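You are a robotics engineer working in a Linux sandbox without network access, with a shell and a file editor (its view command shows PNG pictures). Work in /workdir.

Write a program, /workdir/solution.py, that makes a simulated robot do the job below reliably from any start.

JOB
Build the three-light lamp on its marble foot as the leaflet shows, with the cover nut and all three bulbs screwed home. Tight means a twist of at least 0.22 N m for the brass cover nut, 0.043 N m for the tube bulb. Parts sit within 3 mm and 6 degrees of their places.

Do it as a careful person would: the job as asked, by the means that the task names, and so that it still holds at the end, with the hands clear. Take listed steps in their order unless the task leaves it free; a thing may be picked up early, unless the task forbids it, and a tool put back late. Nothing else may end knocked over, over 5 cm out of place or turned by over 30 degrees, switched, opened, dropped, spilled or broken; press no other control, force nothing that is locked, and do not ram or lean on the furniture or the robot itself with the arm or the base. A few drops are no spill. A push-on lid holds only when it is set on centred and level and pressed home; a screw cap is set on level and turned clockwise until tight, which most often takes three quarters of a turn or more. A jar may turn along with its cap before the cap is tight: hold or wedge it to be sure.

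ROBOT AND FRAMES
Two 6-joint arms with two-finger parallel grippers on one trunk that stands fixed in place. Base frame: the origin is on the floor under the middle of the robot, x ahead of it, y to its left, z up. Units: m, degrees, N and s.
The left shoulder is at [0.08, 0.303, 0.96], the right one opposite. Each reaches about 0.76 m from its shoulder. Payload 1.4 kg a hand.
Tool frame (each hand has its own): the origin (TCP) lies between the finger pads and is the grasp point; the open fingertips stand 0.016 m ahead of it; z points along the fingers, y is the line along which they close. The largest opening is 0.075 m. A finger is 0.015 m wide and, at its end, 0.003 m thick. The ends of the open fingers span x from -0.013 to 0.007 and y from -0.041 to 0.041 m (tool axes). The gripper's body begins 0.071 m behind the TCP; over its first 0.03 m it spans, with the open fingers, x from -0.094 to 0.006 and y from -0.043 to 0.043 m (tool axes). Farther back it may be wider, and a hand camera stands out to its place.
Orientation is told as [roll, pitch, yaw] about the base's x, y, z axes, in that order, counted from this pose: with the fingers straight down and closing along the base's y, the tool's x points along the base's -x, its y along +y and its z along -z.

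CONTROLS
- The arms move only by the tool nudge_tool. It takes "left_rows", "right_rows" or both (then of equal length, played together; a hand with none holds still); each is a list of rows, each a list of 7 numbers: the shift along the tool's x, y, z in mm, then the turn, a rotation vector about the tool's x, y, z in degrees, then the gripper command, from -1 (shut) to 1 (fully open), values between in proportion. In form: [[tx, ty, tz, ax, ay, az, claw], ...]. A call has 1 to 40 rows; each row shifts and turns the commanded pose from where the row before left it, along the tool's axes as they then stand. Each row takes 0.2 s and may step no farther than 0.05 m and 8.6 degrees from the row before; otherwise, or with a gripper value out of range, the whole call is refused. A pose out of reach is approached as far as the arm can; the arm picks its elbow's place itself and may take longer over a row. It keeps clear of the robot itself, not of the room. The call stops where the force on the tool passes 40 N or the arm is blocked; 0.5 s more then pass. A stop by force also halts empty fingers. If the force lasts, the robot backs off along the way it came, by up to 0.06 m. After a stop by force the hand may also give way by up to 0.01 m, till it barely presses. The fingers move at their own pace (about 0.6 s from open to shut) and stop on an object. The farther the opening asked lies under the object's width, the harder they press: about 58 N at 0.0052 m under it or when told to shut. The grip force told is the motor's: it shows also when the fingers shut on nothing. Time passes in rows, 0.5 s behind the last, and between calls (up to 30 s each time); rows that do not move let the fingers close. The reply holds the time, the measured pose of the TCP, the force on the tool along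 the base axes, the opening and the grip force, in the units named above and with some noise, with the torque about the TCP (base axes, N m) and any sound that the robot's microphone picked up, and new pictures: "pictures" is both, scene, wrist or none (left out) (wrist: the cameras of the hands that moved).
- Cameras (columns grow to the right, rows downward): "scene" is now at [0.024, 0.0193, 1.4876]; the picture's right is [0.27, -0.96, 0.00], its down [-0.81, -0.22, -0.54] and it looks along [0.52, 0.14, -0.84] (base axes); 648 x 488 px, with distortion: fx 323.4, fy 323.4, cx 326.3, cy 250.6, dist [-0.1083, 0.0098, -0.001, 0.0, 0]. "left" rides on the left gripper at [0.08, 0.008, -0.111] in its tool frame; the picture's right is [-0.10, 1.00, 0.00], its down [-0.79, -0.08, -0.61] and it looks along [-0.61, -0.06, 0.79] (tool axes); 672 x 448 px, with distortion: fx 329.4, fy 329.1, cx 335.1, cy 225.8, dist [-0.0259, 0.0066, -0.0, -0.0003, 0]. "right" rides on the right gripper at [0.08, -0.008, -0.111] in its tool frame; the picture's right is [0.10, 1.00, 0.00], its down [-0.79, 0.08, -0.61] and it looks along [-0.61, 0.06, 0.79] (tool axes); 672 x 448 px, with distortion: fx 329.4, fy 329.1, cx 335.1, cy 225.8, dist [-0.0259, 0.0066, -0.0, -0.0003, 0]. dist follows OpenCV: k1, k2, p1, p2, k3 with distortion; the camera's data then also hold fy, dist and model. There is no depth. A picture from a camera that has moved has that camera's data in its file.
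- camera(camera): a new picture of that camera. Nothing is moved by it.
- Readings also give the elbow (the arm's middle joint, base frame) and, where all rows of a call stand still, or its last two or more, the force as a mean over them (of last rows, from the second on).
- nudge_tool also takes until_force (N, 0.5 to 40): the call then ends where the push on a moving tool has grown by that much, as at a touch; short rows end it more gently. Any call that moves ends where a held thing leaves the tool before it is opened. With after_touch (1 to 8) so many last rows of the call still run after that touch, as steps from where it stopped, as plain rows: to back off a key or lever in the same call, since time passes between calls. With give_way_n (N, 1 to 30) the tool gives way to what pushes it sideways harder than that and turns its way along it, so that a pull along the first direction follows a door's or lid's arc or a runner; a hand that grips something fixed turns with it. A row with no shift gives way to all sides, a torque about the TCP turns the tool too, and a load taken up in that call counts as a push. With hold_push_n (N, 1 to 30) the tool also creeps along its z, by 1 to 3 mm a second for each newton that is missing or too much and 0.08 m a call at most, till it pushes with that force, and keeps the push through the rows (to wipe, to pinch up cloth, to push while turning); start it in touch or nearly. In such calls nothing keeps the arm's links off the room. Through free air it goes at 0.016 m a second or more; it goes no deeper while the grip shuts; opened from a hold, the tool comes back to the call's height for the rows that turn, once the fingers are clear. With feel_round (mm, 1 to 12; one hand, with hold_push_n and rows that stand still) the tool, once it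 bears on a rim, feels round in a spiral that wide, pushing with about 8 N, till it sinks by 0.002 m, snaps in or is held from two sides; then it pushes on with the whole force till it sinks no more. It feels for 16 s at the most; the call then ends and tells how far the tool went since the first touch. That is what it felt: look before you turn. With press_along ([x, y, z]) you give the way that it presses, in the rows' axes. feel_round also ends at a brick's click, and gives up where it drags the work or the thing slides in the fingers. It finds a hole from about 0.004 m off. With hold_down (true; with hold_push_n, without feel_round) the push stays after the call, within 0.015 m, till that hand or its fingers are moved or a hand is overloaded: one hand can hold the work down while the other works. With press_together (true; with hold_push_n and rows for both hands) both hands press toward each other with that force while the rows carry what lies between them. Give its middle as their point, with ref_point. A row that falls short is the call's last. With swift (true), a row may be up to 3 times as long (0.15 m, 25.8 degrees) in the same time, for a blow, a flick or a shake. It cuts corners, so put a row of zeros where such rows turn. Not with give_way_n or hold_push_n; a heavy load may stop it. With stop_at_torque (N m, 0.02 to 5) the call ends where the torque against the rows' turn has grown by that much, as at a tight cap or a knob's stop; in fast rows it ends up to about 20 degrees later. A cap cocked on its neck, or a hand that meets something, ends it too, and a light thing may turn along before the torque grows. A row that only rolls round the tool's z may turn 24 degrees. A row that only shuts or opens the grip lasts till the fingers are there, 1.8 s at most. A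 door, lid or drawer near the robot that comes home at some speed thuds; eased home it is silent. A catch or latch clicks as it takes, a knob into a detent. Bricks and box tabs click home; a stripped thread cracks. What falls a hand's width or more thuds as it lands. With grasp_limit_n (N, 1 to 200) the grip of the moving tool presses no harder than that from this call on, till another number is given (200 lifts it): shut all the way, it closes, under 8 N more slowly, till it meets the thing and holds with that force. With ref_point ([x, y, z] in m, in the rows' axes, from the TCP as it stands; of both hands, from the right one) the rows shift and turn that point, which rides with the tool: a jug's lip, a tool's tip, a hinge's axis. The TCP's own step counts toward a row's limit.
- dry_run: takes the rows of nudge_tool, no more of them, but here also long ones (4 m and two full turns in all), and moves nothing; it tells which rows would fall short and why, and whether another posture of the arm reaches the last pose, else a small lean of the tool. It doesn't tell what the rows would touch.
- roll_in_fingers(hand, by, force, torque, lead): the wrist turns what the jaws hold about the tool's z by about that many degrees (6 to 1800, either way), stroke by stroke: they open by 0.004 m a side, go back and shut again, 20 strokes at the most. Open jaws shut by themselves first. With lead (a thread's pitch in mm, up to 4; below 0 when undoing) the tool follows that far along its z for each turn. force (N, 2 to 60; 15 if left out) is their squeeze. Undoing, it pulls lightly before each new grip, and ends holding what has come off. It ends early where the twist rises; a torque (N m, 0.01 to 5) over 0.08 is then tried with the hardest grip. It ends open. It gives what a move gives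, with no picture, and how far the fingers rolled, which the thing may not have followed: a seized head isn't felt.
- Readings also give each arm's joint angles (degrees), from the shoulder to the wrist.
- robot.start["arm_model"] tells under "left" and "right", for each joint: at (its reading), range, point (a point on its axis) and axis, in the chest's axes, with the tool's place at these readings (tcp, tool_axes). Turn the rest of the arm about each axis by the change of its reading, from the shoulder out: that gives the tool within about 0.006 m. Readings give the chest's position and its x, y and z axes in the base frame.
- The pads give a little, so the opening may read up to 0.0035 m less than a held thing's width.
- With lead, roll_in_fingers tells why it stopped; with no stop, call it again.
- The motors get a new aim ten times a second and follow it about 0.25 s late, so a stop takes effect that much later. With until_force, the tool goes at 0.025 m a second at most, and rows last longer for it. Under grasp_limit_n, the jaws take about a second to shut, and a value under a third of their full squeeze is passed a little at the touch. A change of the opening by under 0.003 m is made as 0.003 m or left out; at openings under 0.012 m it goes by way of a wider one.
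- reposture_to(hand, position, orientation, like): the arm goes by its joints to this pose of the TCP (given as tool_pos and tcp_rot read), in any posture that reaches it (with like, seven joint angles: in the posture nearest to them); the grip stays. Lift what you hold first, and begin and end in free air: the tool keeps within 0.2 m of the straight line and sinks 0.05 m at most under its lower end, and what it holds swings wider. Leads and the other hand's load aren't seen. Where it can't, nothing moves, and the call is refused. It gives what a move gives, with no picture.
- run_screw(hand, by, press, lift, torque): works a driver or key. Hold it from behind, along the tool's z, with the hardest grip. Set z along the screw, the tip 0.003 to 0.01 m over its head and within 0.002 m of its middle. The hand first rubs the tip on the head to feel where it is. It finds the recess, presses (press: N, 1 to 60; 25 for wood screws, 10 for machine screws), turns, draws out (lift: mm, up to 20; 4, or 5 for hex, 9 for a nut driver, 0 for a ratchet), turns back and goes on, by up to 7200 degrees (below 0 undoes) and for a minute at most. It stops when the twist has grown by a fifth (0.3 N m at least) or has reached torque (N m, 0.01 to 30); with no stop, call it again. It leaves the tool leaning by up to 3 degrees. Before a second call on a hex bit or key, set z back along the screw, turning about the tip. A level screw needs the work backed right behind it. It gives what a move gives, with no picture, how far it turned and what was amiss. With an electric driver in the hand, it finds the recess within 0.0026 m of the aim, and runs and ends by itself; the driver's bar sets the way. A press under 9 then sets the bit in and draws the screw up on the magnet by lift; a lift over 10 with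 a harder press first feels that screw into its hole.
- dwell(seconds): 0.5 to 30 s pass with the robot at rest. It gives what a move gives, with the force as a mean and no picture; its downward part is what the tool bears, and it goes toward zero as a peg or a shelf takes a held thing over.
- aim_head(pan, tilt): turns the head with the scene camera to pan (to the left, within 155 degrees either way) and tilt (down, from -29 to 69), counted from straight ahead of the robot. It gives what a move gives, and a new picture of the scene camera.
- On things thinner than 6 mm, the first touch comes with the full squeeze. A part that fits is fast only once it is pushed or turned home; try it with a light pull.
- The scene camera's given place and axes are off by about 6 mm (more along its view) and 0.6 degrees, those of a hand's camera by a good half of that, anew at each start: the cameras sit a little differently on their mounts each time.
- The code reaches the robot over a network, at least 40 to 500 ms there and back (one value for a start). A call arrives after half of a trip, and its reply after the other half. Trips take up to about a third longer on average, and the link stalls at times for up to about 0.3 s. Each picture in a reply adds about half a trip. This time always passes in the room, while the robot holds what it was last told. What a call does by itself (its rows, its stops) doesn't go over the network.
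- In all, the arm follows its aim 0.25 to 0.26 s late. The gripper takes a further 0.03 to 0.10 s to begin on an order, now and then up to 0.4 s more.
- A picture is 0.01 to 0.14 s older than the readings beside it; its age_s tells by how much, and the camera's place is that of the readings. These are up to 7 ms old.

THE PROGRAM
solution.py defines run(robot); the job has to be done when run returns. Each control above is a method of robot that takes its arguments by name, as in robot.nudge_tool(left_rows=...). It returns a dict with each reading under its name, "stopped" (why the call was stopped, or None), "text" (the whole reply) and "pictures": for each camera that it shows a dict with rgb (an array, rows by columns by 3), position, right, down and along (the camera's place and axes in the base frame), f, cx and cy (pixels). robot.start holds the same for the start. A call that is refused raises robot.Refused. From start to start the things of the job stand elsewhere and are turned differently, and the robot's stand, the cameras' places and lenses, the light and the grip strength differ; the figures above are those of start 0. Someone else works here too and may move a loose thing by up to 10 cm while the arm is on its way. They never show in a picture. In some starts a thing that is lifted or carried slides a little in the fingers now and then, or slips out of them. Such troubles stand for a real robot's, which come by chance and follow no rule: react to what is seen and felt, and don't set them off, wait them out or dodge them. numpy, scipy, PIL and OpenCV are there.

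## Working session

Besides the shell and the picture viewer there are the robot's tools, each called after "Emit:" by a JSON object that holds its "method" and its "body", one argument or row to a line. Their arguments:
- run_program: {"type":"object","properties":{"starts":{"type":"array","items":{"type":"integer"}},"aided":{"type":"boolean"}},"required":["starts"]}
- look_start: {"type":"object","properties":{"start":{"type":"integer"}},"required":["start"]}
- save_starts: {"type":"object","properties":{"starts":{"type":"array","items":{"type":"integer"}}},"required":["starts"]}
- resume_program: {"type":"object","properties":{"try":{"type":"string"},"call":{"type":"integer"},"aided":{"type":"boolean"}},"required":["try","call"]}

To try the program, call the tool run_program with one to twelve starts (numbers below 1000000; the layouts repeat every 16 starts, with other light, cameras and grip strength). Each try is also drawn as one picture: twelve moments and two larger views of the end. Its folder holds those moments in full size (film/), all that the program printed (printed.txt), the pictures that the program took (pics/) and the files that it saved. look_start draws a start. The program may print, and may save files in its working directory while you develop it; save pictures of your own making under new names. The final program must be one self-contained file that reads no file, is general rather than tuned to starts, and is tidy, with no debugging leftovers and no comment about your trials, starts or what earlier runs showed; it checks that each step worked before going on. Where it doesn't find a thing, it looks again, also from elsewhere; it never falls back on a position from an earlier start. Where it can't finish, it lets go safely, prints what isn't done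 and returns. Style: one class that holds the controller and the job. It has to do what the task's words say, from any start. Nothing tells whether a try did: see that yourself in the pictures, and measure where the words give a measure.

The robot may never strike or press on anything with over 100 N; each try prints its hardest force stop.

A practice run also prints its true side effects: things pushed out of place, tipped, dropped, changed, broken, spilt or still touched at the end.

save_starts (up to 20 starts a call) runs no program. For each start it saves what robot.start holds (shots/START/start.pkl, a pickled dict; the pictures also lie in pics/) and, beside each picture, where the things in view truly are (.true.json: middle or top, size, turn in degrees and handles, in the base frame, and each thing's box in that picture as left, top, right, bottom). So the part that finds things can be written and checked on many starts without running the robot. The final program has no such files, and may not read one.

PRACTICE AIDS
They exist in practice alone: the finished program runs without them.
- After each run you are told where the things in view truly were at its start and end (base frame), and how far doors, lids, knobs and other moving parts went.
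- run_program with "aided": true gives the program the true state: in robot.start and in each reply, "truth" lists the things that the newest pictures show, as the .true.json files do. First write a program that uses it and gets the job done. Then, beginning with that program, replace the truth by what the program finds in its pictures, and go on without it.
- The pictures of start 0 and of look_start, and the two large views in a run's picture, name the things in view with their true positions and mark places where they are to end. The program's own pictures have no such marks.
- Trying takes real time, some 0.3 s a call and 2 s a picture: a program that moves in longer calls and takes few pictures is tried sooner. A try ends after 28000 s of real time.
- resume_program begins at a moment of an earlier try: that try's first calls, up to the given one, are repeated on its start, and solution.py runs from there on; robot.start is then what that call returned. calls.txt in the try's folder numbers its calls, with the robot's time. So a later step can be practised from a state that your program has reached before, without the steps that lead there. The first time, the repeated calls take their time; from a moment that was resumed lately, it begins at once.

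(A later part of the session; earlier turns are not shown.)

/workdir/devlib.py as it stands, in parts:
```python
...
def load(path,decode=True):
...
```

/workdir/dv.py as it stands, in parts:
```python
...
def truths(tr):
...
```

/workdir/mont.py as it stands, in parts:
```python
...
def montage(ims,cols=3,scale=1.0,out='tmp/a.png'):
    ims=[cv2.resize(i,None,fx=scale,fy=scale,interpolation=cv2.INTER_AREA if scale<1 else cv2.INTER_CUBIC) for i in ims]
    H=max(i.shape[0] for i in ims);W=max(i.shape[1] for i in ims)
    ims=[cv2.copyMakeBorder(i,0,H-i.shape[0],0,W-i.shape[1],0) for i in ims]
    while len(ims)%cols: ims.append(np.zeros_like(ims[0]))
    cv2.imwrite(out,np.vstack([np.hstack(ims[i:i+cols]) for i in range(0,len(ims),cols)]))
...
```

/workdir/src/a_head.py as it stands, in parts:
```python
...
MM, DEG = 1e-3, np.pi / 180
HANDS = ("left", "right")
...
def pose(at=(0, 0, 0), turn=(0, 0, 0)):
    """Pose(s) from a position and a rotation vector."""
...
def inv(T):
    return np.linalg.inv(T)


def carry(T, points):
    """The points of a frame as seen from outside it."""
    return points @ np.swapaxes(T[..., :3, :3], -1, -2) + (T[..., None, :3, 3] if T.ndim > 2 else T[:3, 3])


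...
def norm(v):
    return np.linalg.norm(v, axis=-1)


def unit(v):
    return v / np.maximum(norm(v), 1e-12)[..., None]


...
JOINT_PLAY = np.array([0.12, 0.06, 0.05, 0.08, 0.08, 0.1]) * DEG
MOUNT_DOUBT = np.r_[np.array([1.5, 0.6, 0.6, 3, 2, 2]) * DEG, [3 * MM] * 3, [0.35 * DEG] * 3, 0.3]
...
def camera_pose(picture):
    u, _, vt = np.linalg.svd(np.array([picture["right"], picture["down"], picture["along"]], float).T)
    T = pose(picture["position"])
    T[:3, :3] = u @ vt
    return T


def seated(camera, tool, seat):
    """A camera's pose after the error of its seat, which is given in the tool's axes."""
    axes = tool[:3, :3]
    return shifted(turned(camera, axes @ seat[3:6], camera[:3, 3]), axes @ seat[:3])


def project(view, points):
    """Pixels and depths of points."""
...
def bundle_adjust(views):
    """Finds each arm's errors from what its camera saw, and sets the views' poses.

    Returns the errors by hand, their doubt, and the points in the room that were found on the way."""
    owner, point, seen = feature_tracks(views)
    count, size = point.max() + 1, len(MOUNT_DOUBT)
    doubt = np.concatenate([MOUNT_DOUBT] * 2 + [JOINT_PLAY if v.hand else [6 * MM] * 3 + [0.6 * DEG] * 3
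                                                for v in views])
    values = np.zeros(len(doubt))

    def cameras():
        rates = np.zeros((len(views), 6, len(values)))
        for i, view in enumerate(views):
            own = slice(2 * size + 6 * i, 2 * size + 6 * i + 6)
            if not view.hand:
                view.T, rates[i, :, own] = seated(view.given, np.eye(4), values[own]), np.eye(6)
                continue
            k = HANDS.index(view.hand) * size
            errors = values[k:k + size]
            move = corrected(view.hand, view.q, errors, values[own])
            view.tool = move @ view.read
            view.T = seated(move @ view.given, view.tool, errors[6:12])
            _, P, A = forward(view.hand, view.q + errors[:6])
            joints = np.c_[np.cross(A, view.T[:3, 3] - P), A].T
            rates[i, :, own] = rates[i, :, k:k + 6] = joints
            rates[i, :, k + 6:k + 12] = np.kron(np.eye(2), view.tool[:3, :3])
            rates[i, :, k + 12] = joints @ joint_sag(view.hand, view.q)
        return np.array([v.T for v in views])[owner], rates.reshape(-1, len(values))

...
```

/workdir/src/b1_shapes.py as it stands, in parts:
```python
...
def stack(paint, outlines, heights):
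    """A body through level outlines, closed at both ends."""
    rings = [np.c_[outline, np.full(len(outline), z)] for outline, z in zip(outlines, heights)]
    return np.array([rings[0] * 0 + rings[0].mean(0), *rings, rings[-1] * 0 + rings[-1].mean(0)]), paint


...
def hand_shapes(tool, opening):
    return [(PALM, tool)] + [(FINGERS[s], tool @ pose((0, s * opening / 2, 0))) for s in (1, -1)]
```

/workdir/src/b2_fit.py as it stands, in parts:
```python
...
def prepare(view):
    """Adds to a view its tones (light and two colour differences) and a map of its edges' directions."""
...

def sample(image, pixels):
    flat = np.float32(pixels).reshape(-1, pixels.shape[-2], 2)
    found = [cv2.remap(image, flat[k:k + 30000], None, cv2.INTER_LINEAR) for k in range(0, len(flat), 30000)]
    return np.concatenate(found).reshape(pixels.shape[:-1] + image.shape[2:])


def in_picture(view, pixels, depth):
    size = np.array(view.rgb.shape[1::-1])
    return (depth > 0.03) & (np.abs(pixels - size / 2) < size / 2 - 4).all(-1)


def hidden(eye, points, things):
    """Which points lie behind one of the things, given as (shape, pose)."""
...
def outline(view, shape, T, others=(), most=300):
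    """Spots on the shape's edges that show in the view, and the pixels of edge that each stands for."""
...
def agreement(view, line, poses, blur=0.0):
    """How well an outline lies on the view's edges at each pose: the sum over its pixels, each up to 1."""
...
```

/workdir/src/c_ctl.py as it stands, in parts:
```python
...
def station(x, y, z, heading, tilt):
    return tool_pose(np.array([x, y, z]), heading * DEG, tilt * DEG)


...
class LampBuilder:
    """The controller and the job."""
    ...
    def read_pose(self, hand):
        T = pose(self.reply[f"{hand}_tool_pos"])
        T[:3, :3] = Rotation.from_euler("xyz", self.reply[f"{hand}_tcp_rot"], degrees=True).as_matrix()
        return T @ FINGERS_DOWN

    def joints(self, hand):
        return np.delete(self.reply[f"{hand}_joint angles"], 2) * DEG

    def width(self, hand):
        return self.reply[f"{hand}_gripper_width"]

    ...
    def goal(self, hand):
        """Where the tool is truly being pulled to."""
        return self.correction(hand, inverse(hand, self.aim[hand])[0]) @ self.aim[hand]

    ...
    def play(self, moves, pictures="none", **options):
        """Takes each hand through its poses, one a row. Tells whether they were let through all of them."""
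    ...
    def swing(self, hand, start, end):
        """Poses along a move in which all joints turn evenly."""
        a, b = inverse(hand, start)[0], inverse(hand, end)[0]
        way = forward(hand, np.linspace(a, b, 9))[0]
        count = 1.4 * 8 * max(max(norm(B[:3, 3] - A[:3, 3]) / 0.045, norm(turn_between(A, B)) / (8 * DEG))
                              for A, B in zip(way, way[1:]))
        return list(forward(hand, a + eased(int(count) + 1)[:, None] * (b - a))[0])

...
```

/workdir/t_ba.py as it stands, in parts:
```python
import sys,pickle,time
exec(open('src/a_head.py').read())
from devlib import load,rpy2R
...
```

Emit:
{"method": "run_program", "body": {
  "starts": [2,6,7,11,14]
}}

```text
start 2: the program ran to its end; ended at 54 s after 11 calls; force stops 0; side effects: none; picture: runs/010_start2/film.png
truly, at the start (base frame, m): marble lamp foot middle [0.48, 0.18, 0.799], turned -90.0 degrees; turned red column middle [0.403, 0.033, 0.769], turned 48.0 degrees; brass arm hub middle [0.319, 0.047, 0.751], turned 5.0 degrees; black lamp arm middle [0.427, -0.183, 0.78], turned 45.0 degrees; brass drip cup middle [0.354, 0.13, 0.745], turned 54.0 degrees; cream candle sleeve middle [0.362, 0.4, 0.765], turned 45.0 degrees; indigo candle shade middle [0.36, 0.648, 0.775], turned 109.0 degrees; black lamp arm middle [0.304, -0.108, 0.78], turned -80.0 degrees; brass drip cup middle [0.437, 0.335, 0.745], turned 19.0 degrees; cream candle sleeve middle [0.348, 0.33, 0.765], turned -10.0 degrees; indigo candle shade middle [0.521, 0.606, 0.775], turned 148.0 degrees; black lamp arm middle [0.513, -0.138, 0.78], turned 86.0 degrees; brass drip cup middle [0.526, 0.302, 0.745], turned -121.0 degrees; cream candle sleeve middle [0.314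, 0.266, 0.765], turned 154.0 degrees; indigo candle shade middle [0.542, 0.417, 0.775], turned -94.0 degrees; brass cover nut middle [0.375, -0.072, 0.761], turned 2.0 degrees
truly, at the end (base frame, m): marble lamp foot middle [0.48, 0.18, 0.799], turned -90.0 degrees; turned red column middle [0.403, 0.033, 0.769], turned 48.0 degrees; brass arm hub middle [0.319, 0.047, 0.751], turned 5.0 degrees; black lamp arm middle [0.427, -0.183, 0.78], turned 45.0 degrees; brass drip cup middle [0.354, 0.13, 0.745], turned 54.0 degrees; cream candle sleeve middle [0.362, 0.4, 0.765], turned 45.0 degrees; indigo candle shade middle [0.36, 0.648, 0.775], turned 109.0 degrees; black lamp arm middle [0.304, -0.108, 0.78], turned -80.0 degrees; brass drip cup middle [0.437, 0.335, 0.745], turned 19.0 degrees; cream candle sleeve middle [0.348, 0.33, 0.765], turned -10.0 degrees; indigo candle shade middle [0.521, 0.606, 0.775], turned 148.0 degrees; black lamp arm middle [0.513, -0.138, 0.78], turned 86.0 degrees; brass drip cup middle [0.526, 0.302, 0.745], turned -121.0 degrees; cream candle sleeve middle [0.314, 0.266, 0.765], turned 154.0 degrees; indigo candle shade middle [0.542, 0.417, 0.775], turned -94.0 degrees; brass cover nut middle [0.375, -0.072, 0.761], turned 2.0 degrees

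start 6: the program ran to its end; ended at 45 s after 11 calls; force stops 0; side effects: none; picture: runs/010_start6/film.png
truly, at the start (base frame, m): marble lamp foot middle [0.504, 0.19, 0.799], turned 74.0 degrees; turned red column middle [0.462, -0.143, 0.769], turned -97.0 degrees; brass arm hub middle [0.489, -0.005, 0.751], turned 86.0 degrees; black lamp arm middle [0.378, 0.046, 0.78], turned -157.0 degrees; brass drip cup middle [0.351, 0.515, 0.745], turned 156.0 degrees; cream candle sleeve middle [0.331, 0.397, 0.765], turned 177.0 degrees; indigo candle shade middle [0.391, 0.626, 0.775], turned 80.0 degrees; black lamp arm middle [0.324, -0.251, 0.78], turned 92.0 degrees; brass drip cup middle [0.434, 0.341, 0.745], turned -14.0 degrees; cream candle sleeve middle [0.345, 0.132, 0.765], turned 9.0 degrees; indigo candle shade middle [0.533, 0.65, 0.775], turned -48.0 degrees; black lamp arm middle [0.479, -0.22, 0.78], turned -157.0 degrees; brass drip cup middle [0.533, 0.348, 0.745], turned -103.0 degrees; cream candle sleeve middle [0.285, 0.262, 0.765], turned 126.0 degrees; indigo candle shade middle [0.528, 0.486, 0.775], turned -106.0 degrees; brass cover nut middle [0.336, -0.145, 0.761], turned -160.0 degrees
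truly, at the end (base frame, m): marble lamp foot middle [0.504, 0.19, 0.799], turned 74.0 degrees; turned red column middle [0.462, -0.143, 0.769], turned -97.0 degrees; brass arm hub middle [0.489, -0.005, 0.751], turned 86.0 degrees; black lamp arm middle [0.378, 0.046, 0.78], turned -157.0 degrees; brass drip cup middle [0.351, 0.515, 0.745], turned 156.0 degrees; cream candle sleeve middle [0.331, 0.397, 0.765], turned 177.0 degrees; indigo candle shade middle [0.391, 0.626, 0.775], turned 80.0 degrees; black lamp arm middle [0.324, -0.251, 0.78], turned 92.0 degrees; brass drip cup middle [0.434, 0.341, 0.745], turned -14.0 degrees; cream candle sleeve middle [0.345, 0.132, 0.765], turned 9.0 degrees; black lamp arm middle [0.479, -0.22, 0.78], turned -157.0 degrees; brass drip cup middle [0.533, 0.348, 0.745], turned -103.0 degrees; cream candle sleeve middle [0.285, 0.262, 0.765], turned 126.0 degrees; brass cover nut middle [0.336, -0.145, 0.761], turned -160.0 degrees; tube bulb middle [0.525, -0.3, 0.752], turned -75.0 degrees; tube bulb middle [0.586, -0.149, 0.775], turned -92.0 degrees

start 7: the program ran to its end; ended at 49 s after 11 calls; force stops 0; side effects: none; picture: runs/010_start7/film.png
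truly, at the start (base frame, m): marble lamp foot middle [0.416, 0.023, 0.799], turned 4.0 degrees; turned red column middle [0.196, -0.156, 0.769], turned 97.0 degrees; brass arm hub middle [0.364, -0.155, 0.751], turned -97.0 degrees; black lamp arm middle [0.278, -0.267, 0.78], turned 16.0 degrees; brass drip cup middle [0.241, 0.283, 0.745], turned -87.0 degrees; cream candle sleeve middle [0.428, 0.158, 0.765], turned -87.0 degrees; indigo candle shade middle [0.246, 0.531, 0.775], turned 171.0 degrees; black lamp arm middle [0.264, 0.021, 0.78], turned 155.0 degrees; brass drip cup middle [0.354, 0.197, 0.745], turned -57.0 degrees; cream candle sleeve middle [0.248, 0.164, 0.765], turned 123.0 degrees; indigo candle shade middle [0.418, 0.55, 0.775], turned -133.0 degrees; black lamp arm middle [0.306, -0.372, 0.78], turned -178.0 degrees; brass drip cup middle [0.457, 0.249, 0.745], turned -75.0 degrees; cream candle sleeve middle [0.356, 0.274, 0.765], turned 30.0 degrees; indigo candle shade middle [0.388, 0.412, 0.775], turned -91.0 degrees; brass cover nut middle [0.273, -0.11, 0.761], turned 5.0 degrees
truly, at the end (base frame, m): marble lamp foot middle [0.416, 0.023, 0.799], turned 4.0 degrees; turned red column middle [0.196, -0.156, 0.769], turned 97.0 degrees; brass arm hub middle [0.364, -0.155, 0.751], turned -97.0 degrees; black lamp arm middle [0.278, -0.267, 0.78], turned 16.0 degrees; brass drip cup middle [0.241, 0.283, 0.745], turned -87.0 degrees; cream candle sleeve middle [0.428, 0.158, 0.765], turned -87.0 degrees; indigo candle shade middle [0.246, 0.531, 0.775], turned 171.0 degrees; black lamp arm middle [0.264, 0.021, 0.78], turned 155.0 degrees; brass drip cup middle [0.354, 0.197, 0.745], turned -57.0 degrees; cream candle sleeve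 middle [0.248, 0.164, 0.765], turned 123.0 degrees; indigo candle shade middle [0.418, 0.55, 0.775], turned -133.0 degrees; black lamp arm middle [0.306, -0.372, 0.78], turned -178.0 degrees; brass drip cup middle [0.457, 0.249, 0.745], turned -75.0 degrees; cream candle sleeve middle [0.356, 0.274, 0.765], turned 30.0 degrees; indigo candle shade middle [0.388, 0.412, 0.775], turned -91.0 degrees; brass cover nut middle [0.273, -0.11, 0.761], turned 5.0 degrees

start 11: the program ran to its end; ended at 50 s after 11 calls; force stops 0; side effects: none; picture: runs/010_start11/film.png
truly, at the start (base frame, m): marble lamp foot middle [0.48, -0.02, 0.799], turned -90.0 degrees; turned red column middle [0.556, -0.18, 0.769], turned 3.0 degrees; brass arm hub middle [0.32, -0.276, 0.751], turned 28.0 degrees; black lamp arm middle [0.34, -0.411, 0.78], turned -88.0 degrees; brass drip cup middle [0.447, 0.104, 0.745], turned 74.0 degrees; cream candle sleeve middle [0.362, -0.057, 0.765], turned -102.0 degrees; indigo candle shade middle [0.355, 0.411, 0.775], turned 171.0 degrees; black lamp arm middle [0.46, -0.367, 0.78], turned 9.0 degrees; brass drip cup middle [0.526, 0.125, 0.745], turned 5.0 degrees; cream candle sleeve middle [0.409, 0.208, 0.765], turned 44.0 degrees; indigo candle shade middle [0.502, 0.413, 0.775], turned 138.0 degrees; black lamp arm middle [0.539, -0.12, 0.78], turned 3.0 degrees; brass drip cup middle [0.348, 0.037, 0.745], turned -10.0 degrees; cream candle sleeve middle [0.324, 0.249, 0.765], turned -3.0 degrees; indigo candle shade middle [0.532, 0.249, 0.775], turned -98.0 degrees; brass cover nut middle [0.452, -0.232, 0.761], turned 38.0 degrees
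truly, at the end (base frame, m): marble lamp foot middle [0.48, -0.02, 0.799], turned -90.0 degrees; turned red column middle [0.556, -0.18, 0.769], turned 3.0 degrees; brass arm hub middle [0.32, -0.276, 0.751], turned 28.0 degrees; black lamp arm middle [0.34, -0.411, 0.78], turned -88.0 degrees; brass drip cup middle [0.447, 0.104, 0.745], turned 74.0 degrees; cream candle sleeve middle [0.362, -0.057, 0.765], turned -102.0 degrees; indigo candle shade middle [0.355, 0.411, 0.775], turned 171.0 degrees; black lamp arm middle [0.46, -0.367, 0.78], turned 9.0 degrees; brass drip cup middle [0.526, 0.125, 0.745], turned 5.0 degrees; cream candle sleeve middle [0.409, 0.208, 0.765], turned 44.0 degrees; indigo candle shade middle [0.502, 0.413, 0.775], turned 138.0 degrees; black lamp arm middle [0.539, -0.12, 0.78], turned 3.0 degrees; brass drip cup middle [0.348, 0.037, 0.745], turned -10.0 degrees; cream candle sleeve middle [0.324, 0.249, 0.765], turned -3.0 degrees; indigo candle shade middle [0.532, 0.249, 0.775], turned -98.0 degrees; brass cover nut middle [0.452, -0.232, 0.761], turned 38.0 degrees

start 14: the program ran to its end; ended at 47 s after 11 calls; force stops 0; side effects: none; picture: runs/010_start14/film.png
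truly, at the start (base frame, m): marble lamp foot middle [0.47, 0.046, 0.799], turned -93.0 degrees; turned red column middle [0.404, -0.171, 0.769], turned -93.0 degrees; brass arm hub middle [0.442, -0.083, 0.751], turned -153.0 degrees; black lamp arm middle [0.323, -0.167, 0.78], turned -91.0 degrees; brass drip cup middle [0.321, 0.266, 0.745], turned -176.0 degrees; cream candle sleeve middle [0.367, 0.349, 0.765], turned -110.0 degrees; indigo candle shade middle [0.295, 0.486, 0.775], turned -22.0 degrees; black lamp arm middle [0.265, -0.246, 0.78], turned -105.0 degrees; brass drip cup middle [0.333, 0.131, 0.745], turned -171.0 degrees; cream candle sleeve middle [0.253, 0.289, 0.765], turned -177.0 degrees; indigo candle shade middle [0.451, 0.504, 0.775], turned -107.0 degrees; black lamp arm middle [0.289, 0.029, 0.78], turned 87.0 degrees; brass drip cup middle [0.465, 0.173, 0.745], turned 160.0 degrees; cream candle sleeve middle [0.266, 0.371, 0.765], turned 142.0 degrees; indigo candle shade middle [0.469, 0.372, 0.775], turned 176.0 degrees; brass cover nut middle [0.39, -0.357, 0.761], turned -81.0 degrees
truly, at the end (base frame, m): marble lamp foot middle [0.47, 0.046, 0.799], turned -93.0 degrees; turned red column middle [0.404, -0.171, 0.769], turned -93.0 degrees; brass arm hub middle [0.442, -0.083, 0.751], turned -153.0 degrees; black lamp arm middle [0.323, -0.167, 0.78], turned -91.0 degrees; brass drip cup middle [0.321, 0.266, 0.745], turned -176.0 degrees; cream candle sleeve middle [0.367, 0.349, 0.765], turned -110.0 degrees; indigo candle shade middle [0.295, 0.486, 0.775], turned -22.0 degrees; black lamp arm middle [0.265, -0.246, 0.78], turned -105.0 degrees; brass drip cup middle [0.333, 0.131, 0.745], turned -171.0 degrees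; cream candle sleeve middle [0.253, 0.289, 0.765], turned -177.0 degrees; indigo candle shade middle [0.451, 0.504, 0.775], turned -107.0 degrees; black lamp arm middle [0.289, 0.029, 0.78], turned 87.0 degrees; brass drip cup middle [0.465, 0.173, 0.745], turned 160.0 degrees; cream candle sleeve middle [0.266, 0.371, 0.765], turned 142.0 degrees; indigo candle shade middle [0.469, 0.372, 0.775], turned 176.0 degrees; brass cover nut middle [0.39, -0.357, 0.761], turned -81.0 degrees
```

```bash
cd /workdir && python - <<'E'
s=open('src/a_head.py').read()
s=s.replace('''    doubt = np.concatenate([MOUNT_DOUBT] * 2 + [JOINT_PLAY if v.hand else [6 * MM] * 3 + [0.6 * DEG] * 3
                                                for v in views])
''','''    doubt = np.concatenate([MOUNT_DOUBT] * 2 + [JOINT_PLAY] * len(views))
''')
s=s.replace('''            if not view.hand:
                view.T, rates[i, :, own] = seated(view.given, np.eye(4), values[own]), np.eye(6)
                continue
''','')
open('src/a_head.py','w').write(s)
s=open('src/b2_fit.py').read()
s=s.replace('''def sample(image''','''def painted(view, things):
    """Which pixels the things, given as (shape, pose), cover."""
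    mask = np.zeros(view.rgb.shape[:2], np.uint8)
    for shape, T in things:
        pixels, depth = project(view, carry(T, shape.facets.reshape(-1, 3)))
        for facet in np.int32(pixels.reshape(-1, 4, 2)[depth.reshape(-1, 4).min(1) > 0.01]):
            cv2.fillConvexPoly(mask, facet, 1)
    return mask


def sample(image''')
open('src/b2_fit.py','w').write(s)
E
cat > src/d_look.py <<'E'

    # ------------------------------------------------------------ looking

    def view(self, hand, reply=None):
        picture = (reply or self.reply)["pictures"][hand]
        view = Record(hand=hand, rgb=picture["rgb"], given=camera_pose(picture), dist=np.array(picture["dist"], float),
                      K=np.array([[picture["f"], 0, picture["cx"]], [0, picture["fy"], picture["cy"]], [0, 0, 1]]),
                      q=self.joints(hand), read=self.read_pose(hand), tool=self.tool(hand))
        view.T = seated(view.tool @ inv(view.read) @ view.given, view.tool, self.errors[hand][6:12])
        view.hands = [shape for h in HANDS for shape in hand_shapes(self.tool(h), self.width(h))]
        view.open = 1 - painted(view, view.hands)
        return prepare(view)

    def look_round(self):
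        """Takes both cameras over the table."""
        views = []
        for stations in zip(*SURVEY.values()):
            ways = {hand: self.swing(hand, self.goal(hand), station(*s)) for hand, s in zip(SURVEY, stations)}
            self.play({hand: way + way[-1:] * 2 for hand, way in ways.items()}, pictures="wrist")
            views += [self.view(hand) for hand in HANDS]
        return views
E
cat >> dv.py <<'E'
exec(compile(''.join(open(f).read() for f in sorted(glob.glob('/workdir/src/[c-y]*.py'))),'cls','exec'))
class Replay:
    class Refused(Exception): pass
    def __init__(s,run): s.L=load('/workdir/'+run+'/log.pkl');s.start=s.L[0]['r'];s._n=0
    def __getattr__(s,name):
        def g(**kw):
            s._n+=1;return s.L[s._n]['r']
        return g
def shot_truth(s):
    import json;out={}
    for f in glob.glob(f'/workdir/shots/{s}/pics/*.true.json'):
        J=json.load(open(f));J=J if isinstance(J,list) else J[[k for k in J if isinstance(J[k],list)][0]]
        for t in J: out[(t['name'],tuple(t['centre']))]=t
    return truths(list(out.values()))
SURV={0:'runs/009_start0',**{s:f'runs/010_start{s}' for s in (2,6,7,11,14)}}
def surveyed(s,run=None):
    import os
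    run=run or SURV[s];b=LampBuilder(Replay(run));V=b.look_round();f=f'/workdir/{run}/ba.pkl'
    if not os.path.exists(f):
        t=time.time();E,D,X=bundle_adjust(V);pickle.dump((E,D,X,[(v.T,v.tool) for v in V]),open(f,'wb'));sc=np.r_[[1/DEG]*6,[1000]*3,[1/DEG]*3,1]
        print(s,len(X),round(time.time()-t,1))
        for h in HANDS: print(' ',h[0],E[h]*sc,'\n   ',D[h]*sc)
    E,D,X,P=pickle.load(open(f,'rb'));b=LampBuilder(Replay(run));b.errors=E;V=b.look_round()
    for v,(T,tool) in zip(V,P): v.T=T
    return b,V,X
E
python - <<'E'
import sys;sys.path.insert(0,'/workdir')
from dv import *
for s in SURV: surveyed(s)
E
```

```text
0 244 5.7
  l [ 0.43 -0.18 -0.17  2.11  1.54  0.76 -0.49 -0.8  -0.02  0.06 -0.1   0.   -0.03] 
    [0.14 0.22 0.37 0.35 0.08 0.35 0.81 0.82 0.93 0.08 0.08 0.33 0.2 ]
  r [-0.47 -0.12  0.06  1.93 -2.08  0.01 -3.63 -0.43  0.58 -0.48 -0.05  0.01  0.22] 
    [0.14 0.14 0.34 0.34 0.06 0.34 0.49 0.76 0.77 0.06 0.05 0.33 0.18]
2 196 5.4
  l [ 1.84  0.24 -0.39 -1.69  1.3  -1.95  2.1  -0.65 -1.71  0.06 -0.14  0.09 -0.18] 
    [0.13 0.2  0.36 0.35 0.08 0.35 0.66 0.82 0.98 0.07 0.07 0.33 0.2 ]
  r [-1.57  0.37  0.19  1.08 -0.82 -2.12  2.95  0.05 -4.27 -0.48 -0.39 -0.07  0.06] 
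    [0.12 0.13 0.34 0.34 0.06 0.34 0.45 0.79 0.71 0.05 0.05 0.33 0.17]
6 177 5.8
  l [-1.34  0.22 -0.03  0.23  0.35  1.92 -4.01 -0.49  3.73  0.05  0.2  -0.05  0.04] 
    [0.17 0.28 0.4  0.41 0.08 0.36 0.87 0.99 1.13 0.09 0.08 0.34 0.21]
  r [ 0.91  0.4  -0.08 -3.64 -0.97  4.33 -6.48  0.1   5.46 -0.18 -0.21  0.13  0.02] 
    [0.14 0.17 0.36 0.35 0.06 0.34 0.45 0.74 0.79 0.06 0.06 0.34 0.18]
7 193 4.6
  l [ 1.24 -0.15 -0.2  -2.24 -0.93 -0.44  4.21 -0.44 -3.46 -0.13 -0.05  0.05  0.08] 
    [0.15 0.24 0.4  0.39 0.09 0.35 0.78 0.88 1.26 0.09 0.08 0.33 0.22]
  r [-1.07  0.21  0.25  0.37  0.77  1.71 -0.93  2.44 -3.34  0.15  0.13 -0.01  0.11] 
    [0.13 0.15 0.35 0.34 0.06 0.34 0.44 0.77 0.78 0.06 0.05 0.33 0.18]
11 212 5.5
  l [-0.42  0.02 -0.15 -1.77 -4.37  2.51  2.84 -5.19 -7.46 -0.08 -0.16  0.11  0.09] 
    [0.14 0.24 0.4  0.39 0.09 0.36 0.72 0.82 1.22 0.08 0.08 0.33 0.22]
  r [-0.78 -0.14  0.34 -0.33 -0.07 -3.14 -4.8  -0.11 -0.33  0.18 -0.09 -0.09  0.24] 
    [0.15 0.17 0.37 0.38 0.06 0.34 0.51 0.77 0.86 0.06 0.06 0.33 0.19]
14 251 5.9
  l [ 1.28  0.11 -0.62 -0.37  2.07  2.42  2.67  0.05 -1.86  0.05 -0.18 -0.07 -0.2 ] 
    [0.13 0.2  0.38 0.36 0.08 0.35 0.65 0.81 1.11 0.08 0.07 0.33 0.21]
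  r [-1.58  0.16 -0.29  0.98 -3.36 -3.74 -5.33 -0.88  1.12 -0.1  -0.07 -0.08  0.07] 
    [0.11 0.15 0.34 0.33 0.06 0.34 0.44 0.74 0.76 0.06 0.05 0.34 0.18]
```

```bash
cd /workdir && cat > tmp/c1.py <<'E'
import sys;sys.path.insert(0,'/workdir')
from dv import *
out=[];ims=[]
for s in SURV:
    b,V,X=surveyed(s);TT=shot_truth(s)
    # gauge by brute force on shades + column + foot
    vs=V;best=None;L=[(v,outline(v,SHAPES[k],T,most=30),T) for k,T,t in TT if k in('shade','column','foot','sleeve','nut') for v in V if norm(v.T[:3,3]-T[:3,3])<.42]
    g=np.stack(np.meshgrid(np.arange(-30,31,2.5)*MM,np.arange(-30,31,2.5)*MM,np.arange(-4,4.1,.5)*DEG,indexing='ij'),-1).reshape(-1,3)
    G=pose(np.c_[g[:,0]+.4,g[:,1]+.1,g[:,0]*0],np.outer(g[:,2],UP))@pose((-.4,-.1,0))
    sc=sum(agreement(v,l,G@T,1.2) for v,l,T in L if l.weights.sum()>100);G=G[sc.argmax()];print(s,g[sc.argmax()]/[MM,MM,DEG]);pickle.dump(G,open(SURV[s]+'/gauge.pkl','wb'))
    TT=[(k,G@T,t) for k,T,t in TT];things=[(SHAPES[k],T) for k,T,t in TT]
    grid=np.stack(np.meshgrid(np.arange(.3,.5,.01),np.arange(-.2,.5,.01),[.74]),-1).reshape(-1,3);rows=[]
    for v in V:
        r,gg,bb=np.moveaxis(np.log(cv2.GaussianBlur(v.rgb,(0,0),1.2).astype(np.float32)+10),-1,0);F=np.dstack([r-gg,bb-gg,gg])
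        px,d=project(v,grid);ok=in_picture(v,px,d)&(sample(v.open,px)>0)&~hidden(v.T[:3,3],grid,things)
        if ok.sum()<40: continue
        f=sample(F,px[ok]);ref=np.median(f,0);rows.append(np.r_[HANDS.index(v.hand),ref]);out+=[np.c_[f-ref,np.full(len(f),6)][::5]]
        for k,T,t in TT:
            S=SHAPES[k];c=S.facets.mean(1);eye=carry(inv(T),v.T[:3,3]);i=np.flatnonzero((S.normals*unit(eye-c)).sum(1)>.6);
            if not len(i) or norm(eye)>.45: continue
            i=np.random.choice(i,12,p=S.areas[i]/S.areas[i].sum());P=carry(T,c[i]);px,d=project(v,P);ok=in_picture(v,px,d)&(sample(v.open,px)>0)&~hidden(v.T[:3,3],P,things)
            if ok.any(): out.append(np.c_[sample(F,px[ok])-ref,S.paints[i][ok]])
    rows=np.array(rows)
    for h in (0,1): print('  ',np.median(rows[rows[:,0]==h,1:],0),rows[rows[:,0]==h,1:].std(0))
D=np.vstack(out);np.save('tmp/col.npy',D)
cols=[(0,200,255),(0,0,255),(255,80,0),(255,255,255),(255,0,255),(120,120,120),(0,255,0)]
for a,bb,ra,rb in ((0,1,(-1,1.3),(-1.5,1.2)),(0,2,(-.3,.5),(-2.5,1.5)),(1,2,(-.5,.4),(-2.5,1.5))):
    im=np.zeros((620,620,3),np.uint8)
    for p in D[np.random.permutation(len(D))]: cv2.circle(im,(int((p[a]-ra[0])/(ra[1]-ra[0])*620),int(620-(p[bb]-rb[0])/(rb[1]-rb[0])*620)),0,cols[int(p[3])],-1)
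    for x in np.arange(-3,3,.1 if a!=0 or bb!=1 else .25): cv2.putText(im,f'|{x:.2f}',(int((x-ra[0])/(ra[1]-ra[0])*620),615),0,.35,(255,255,0))
    for x in np.arange(-3,3,.25): cv2.putText(im,f'_{x:.2f}',(0,int(620-(x-rb[0])/(rb[1]-rb[0])*620)),0,.35,(255,255,0))
    ims.append(im)
montage(ims,3)
E
python tmp/c1.py
```

```text
0 [-10.    2.5   0. ]
   [-0.06 -0.08  4.95] [0.   0.   0.04]
   [-0.04 -0.1   4.84] [0.   0.   0.06]
2 [ 0.  -5.  -1.5]
   [-0.06 -0.08  4.9 ] [0.   0.   0.04]
   [-0.04 -0.09  4.75] [0.   0.   0.05]
6 [0.  7.5 1.5]
   [-0.05 -0.11  4.91] [0.   0.   0.03]
   [-0.01 -0.14  4.8 ] [0.   0.   0.06]
7 [ 2.5 -7.5 -1. ]
   [-0.04 -0.08  4.92] [0.  0.  0.2]
   [-0.05 -0.11  4.75] [0.  0.  0.1]
11 [  0.  -10.   -0.5]
   [-0.08 -0.08  4.9 ] [0.   0.   0.07]
   [-0.04 -0.1   4.83] [0.   0.   0.08]
14 [ 0.  -2.5 -1. ]
   [-0.05 -0.08  4.95] [0.   0.   0.09]
   [-0.03 -0.09  4.78] [0.   0.   0.08]
```

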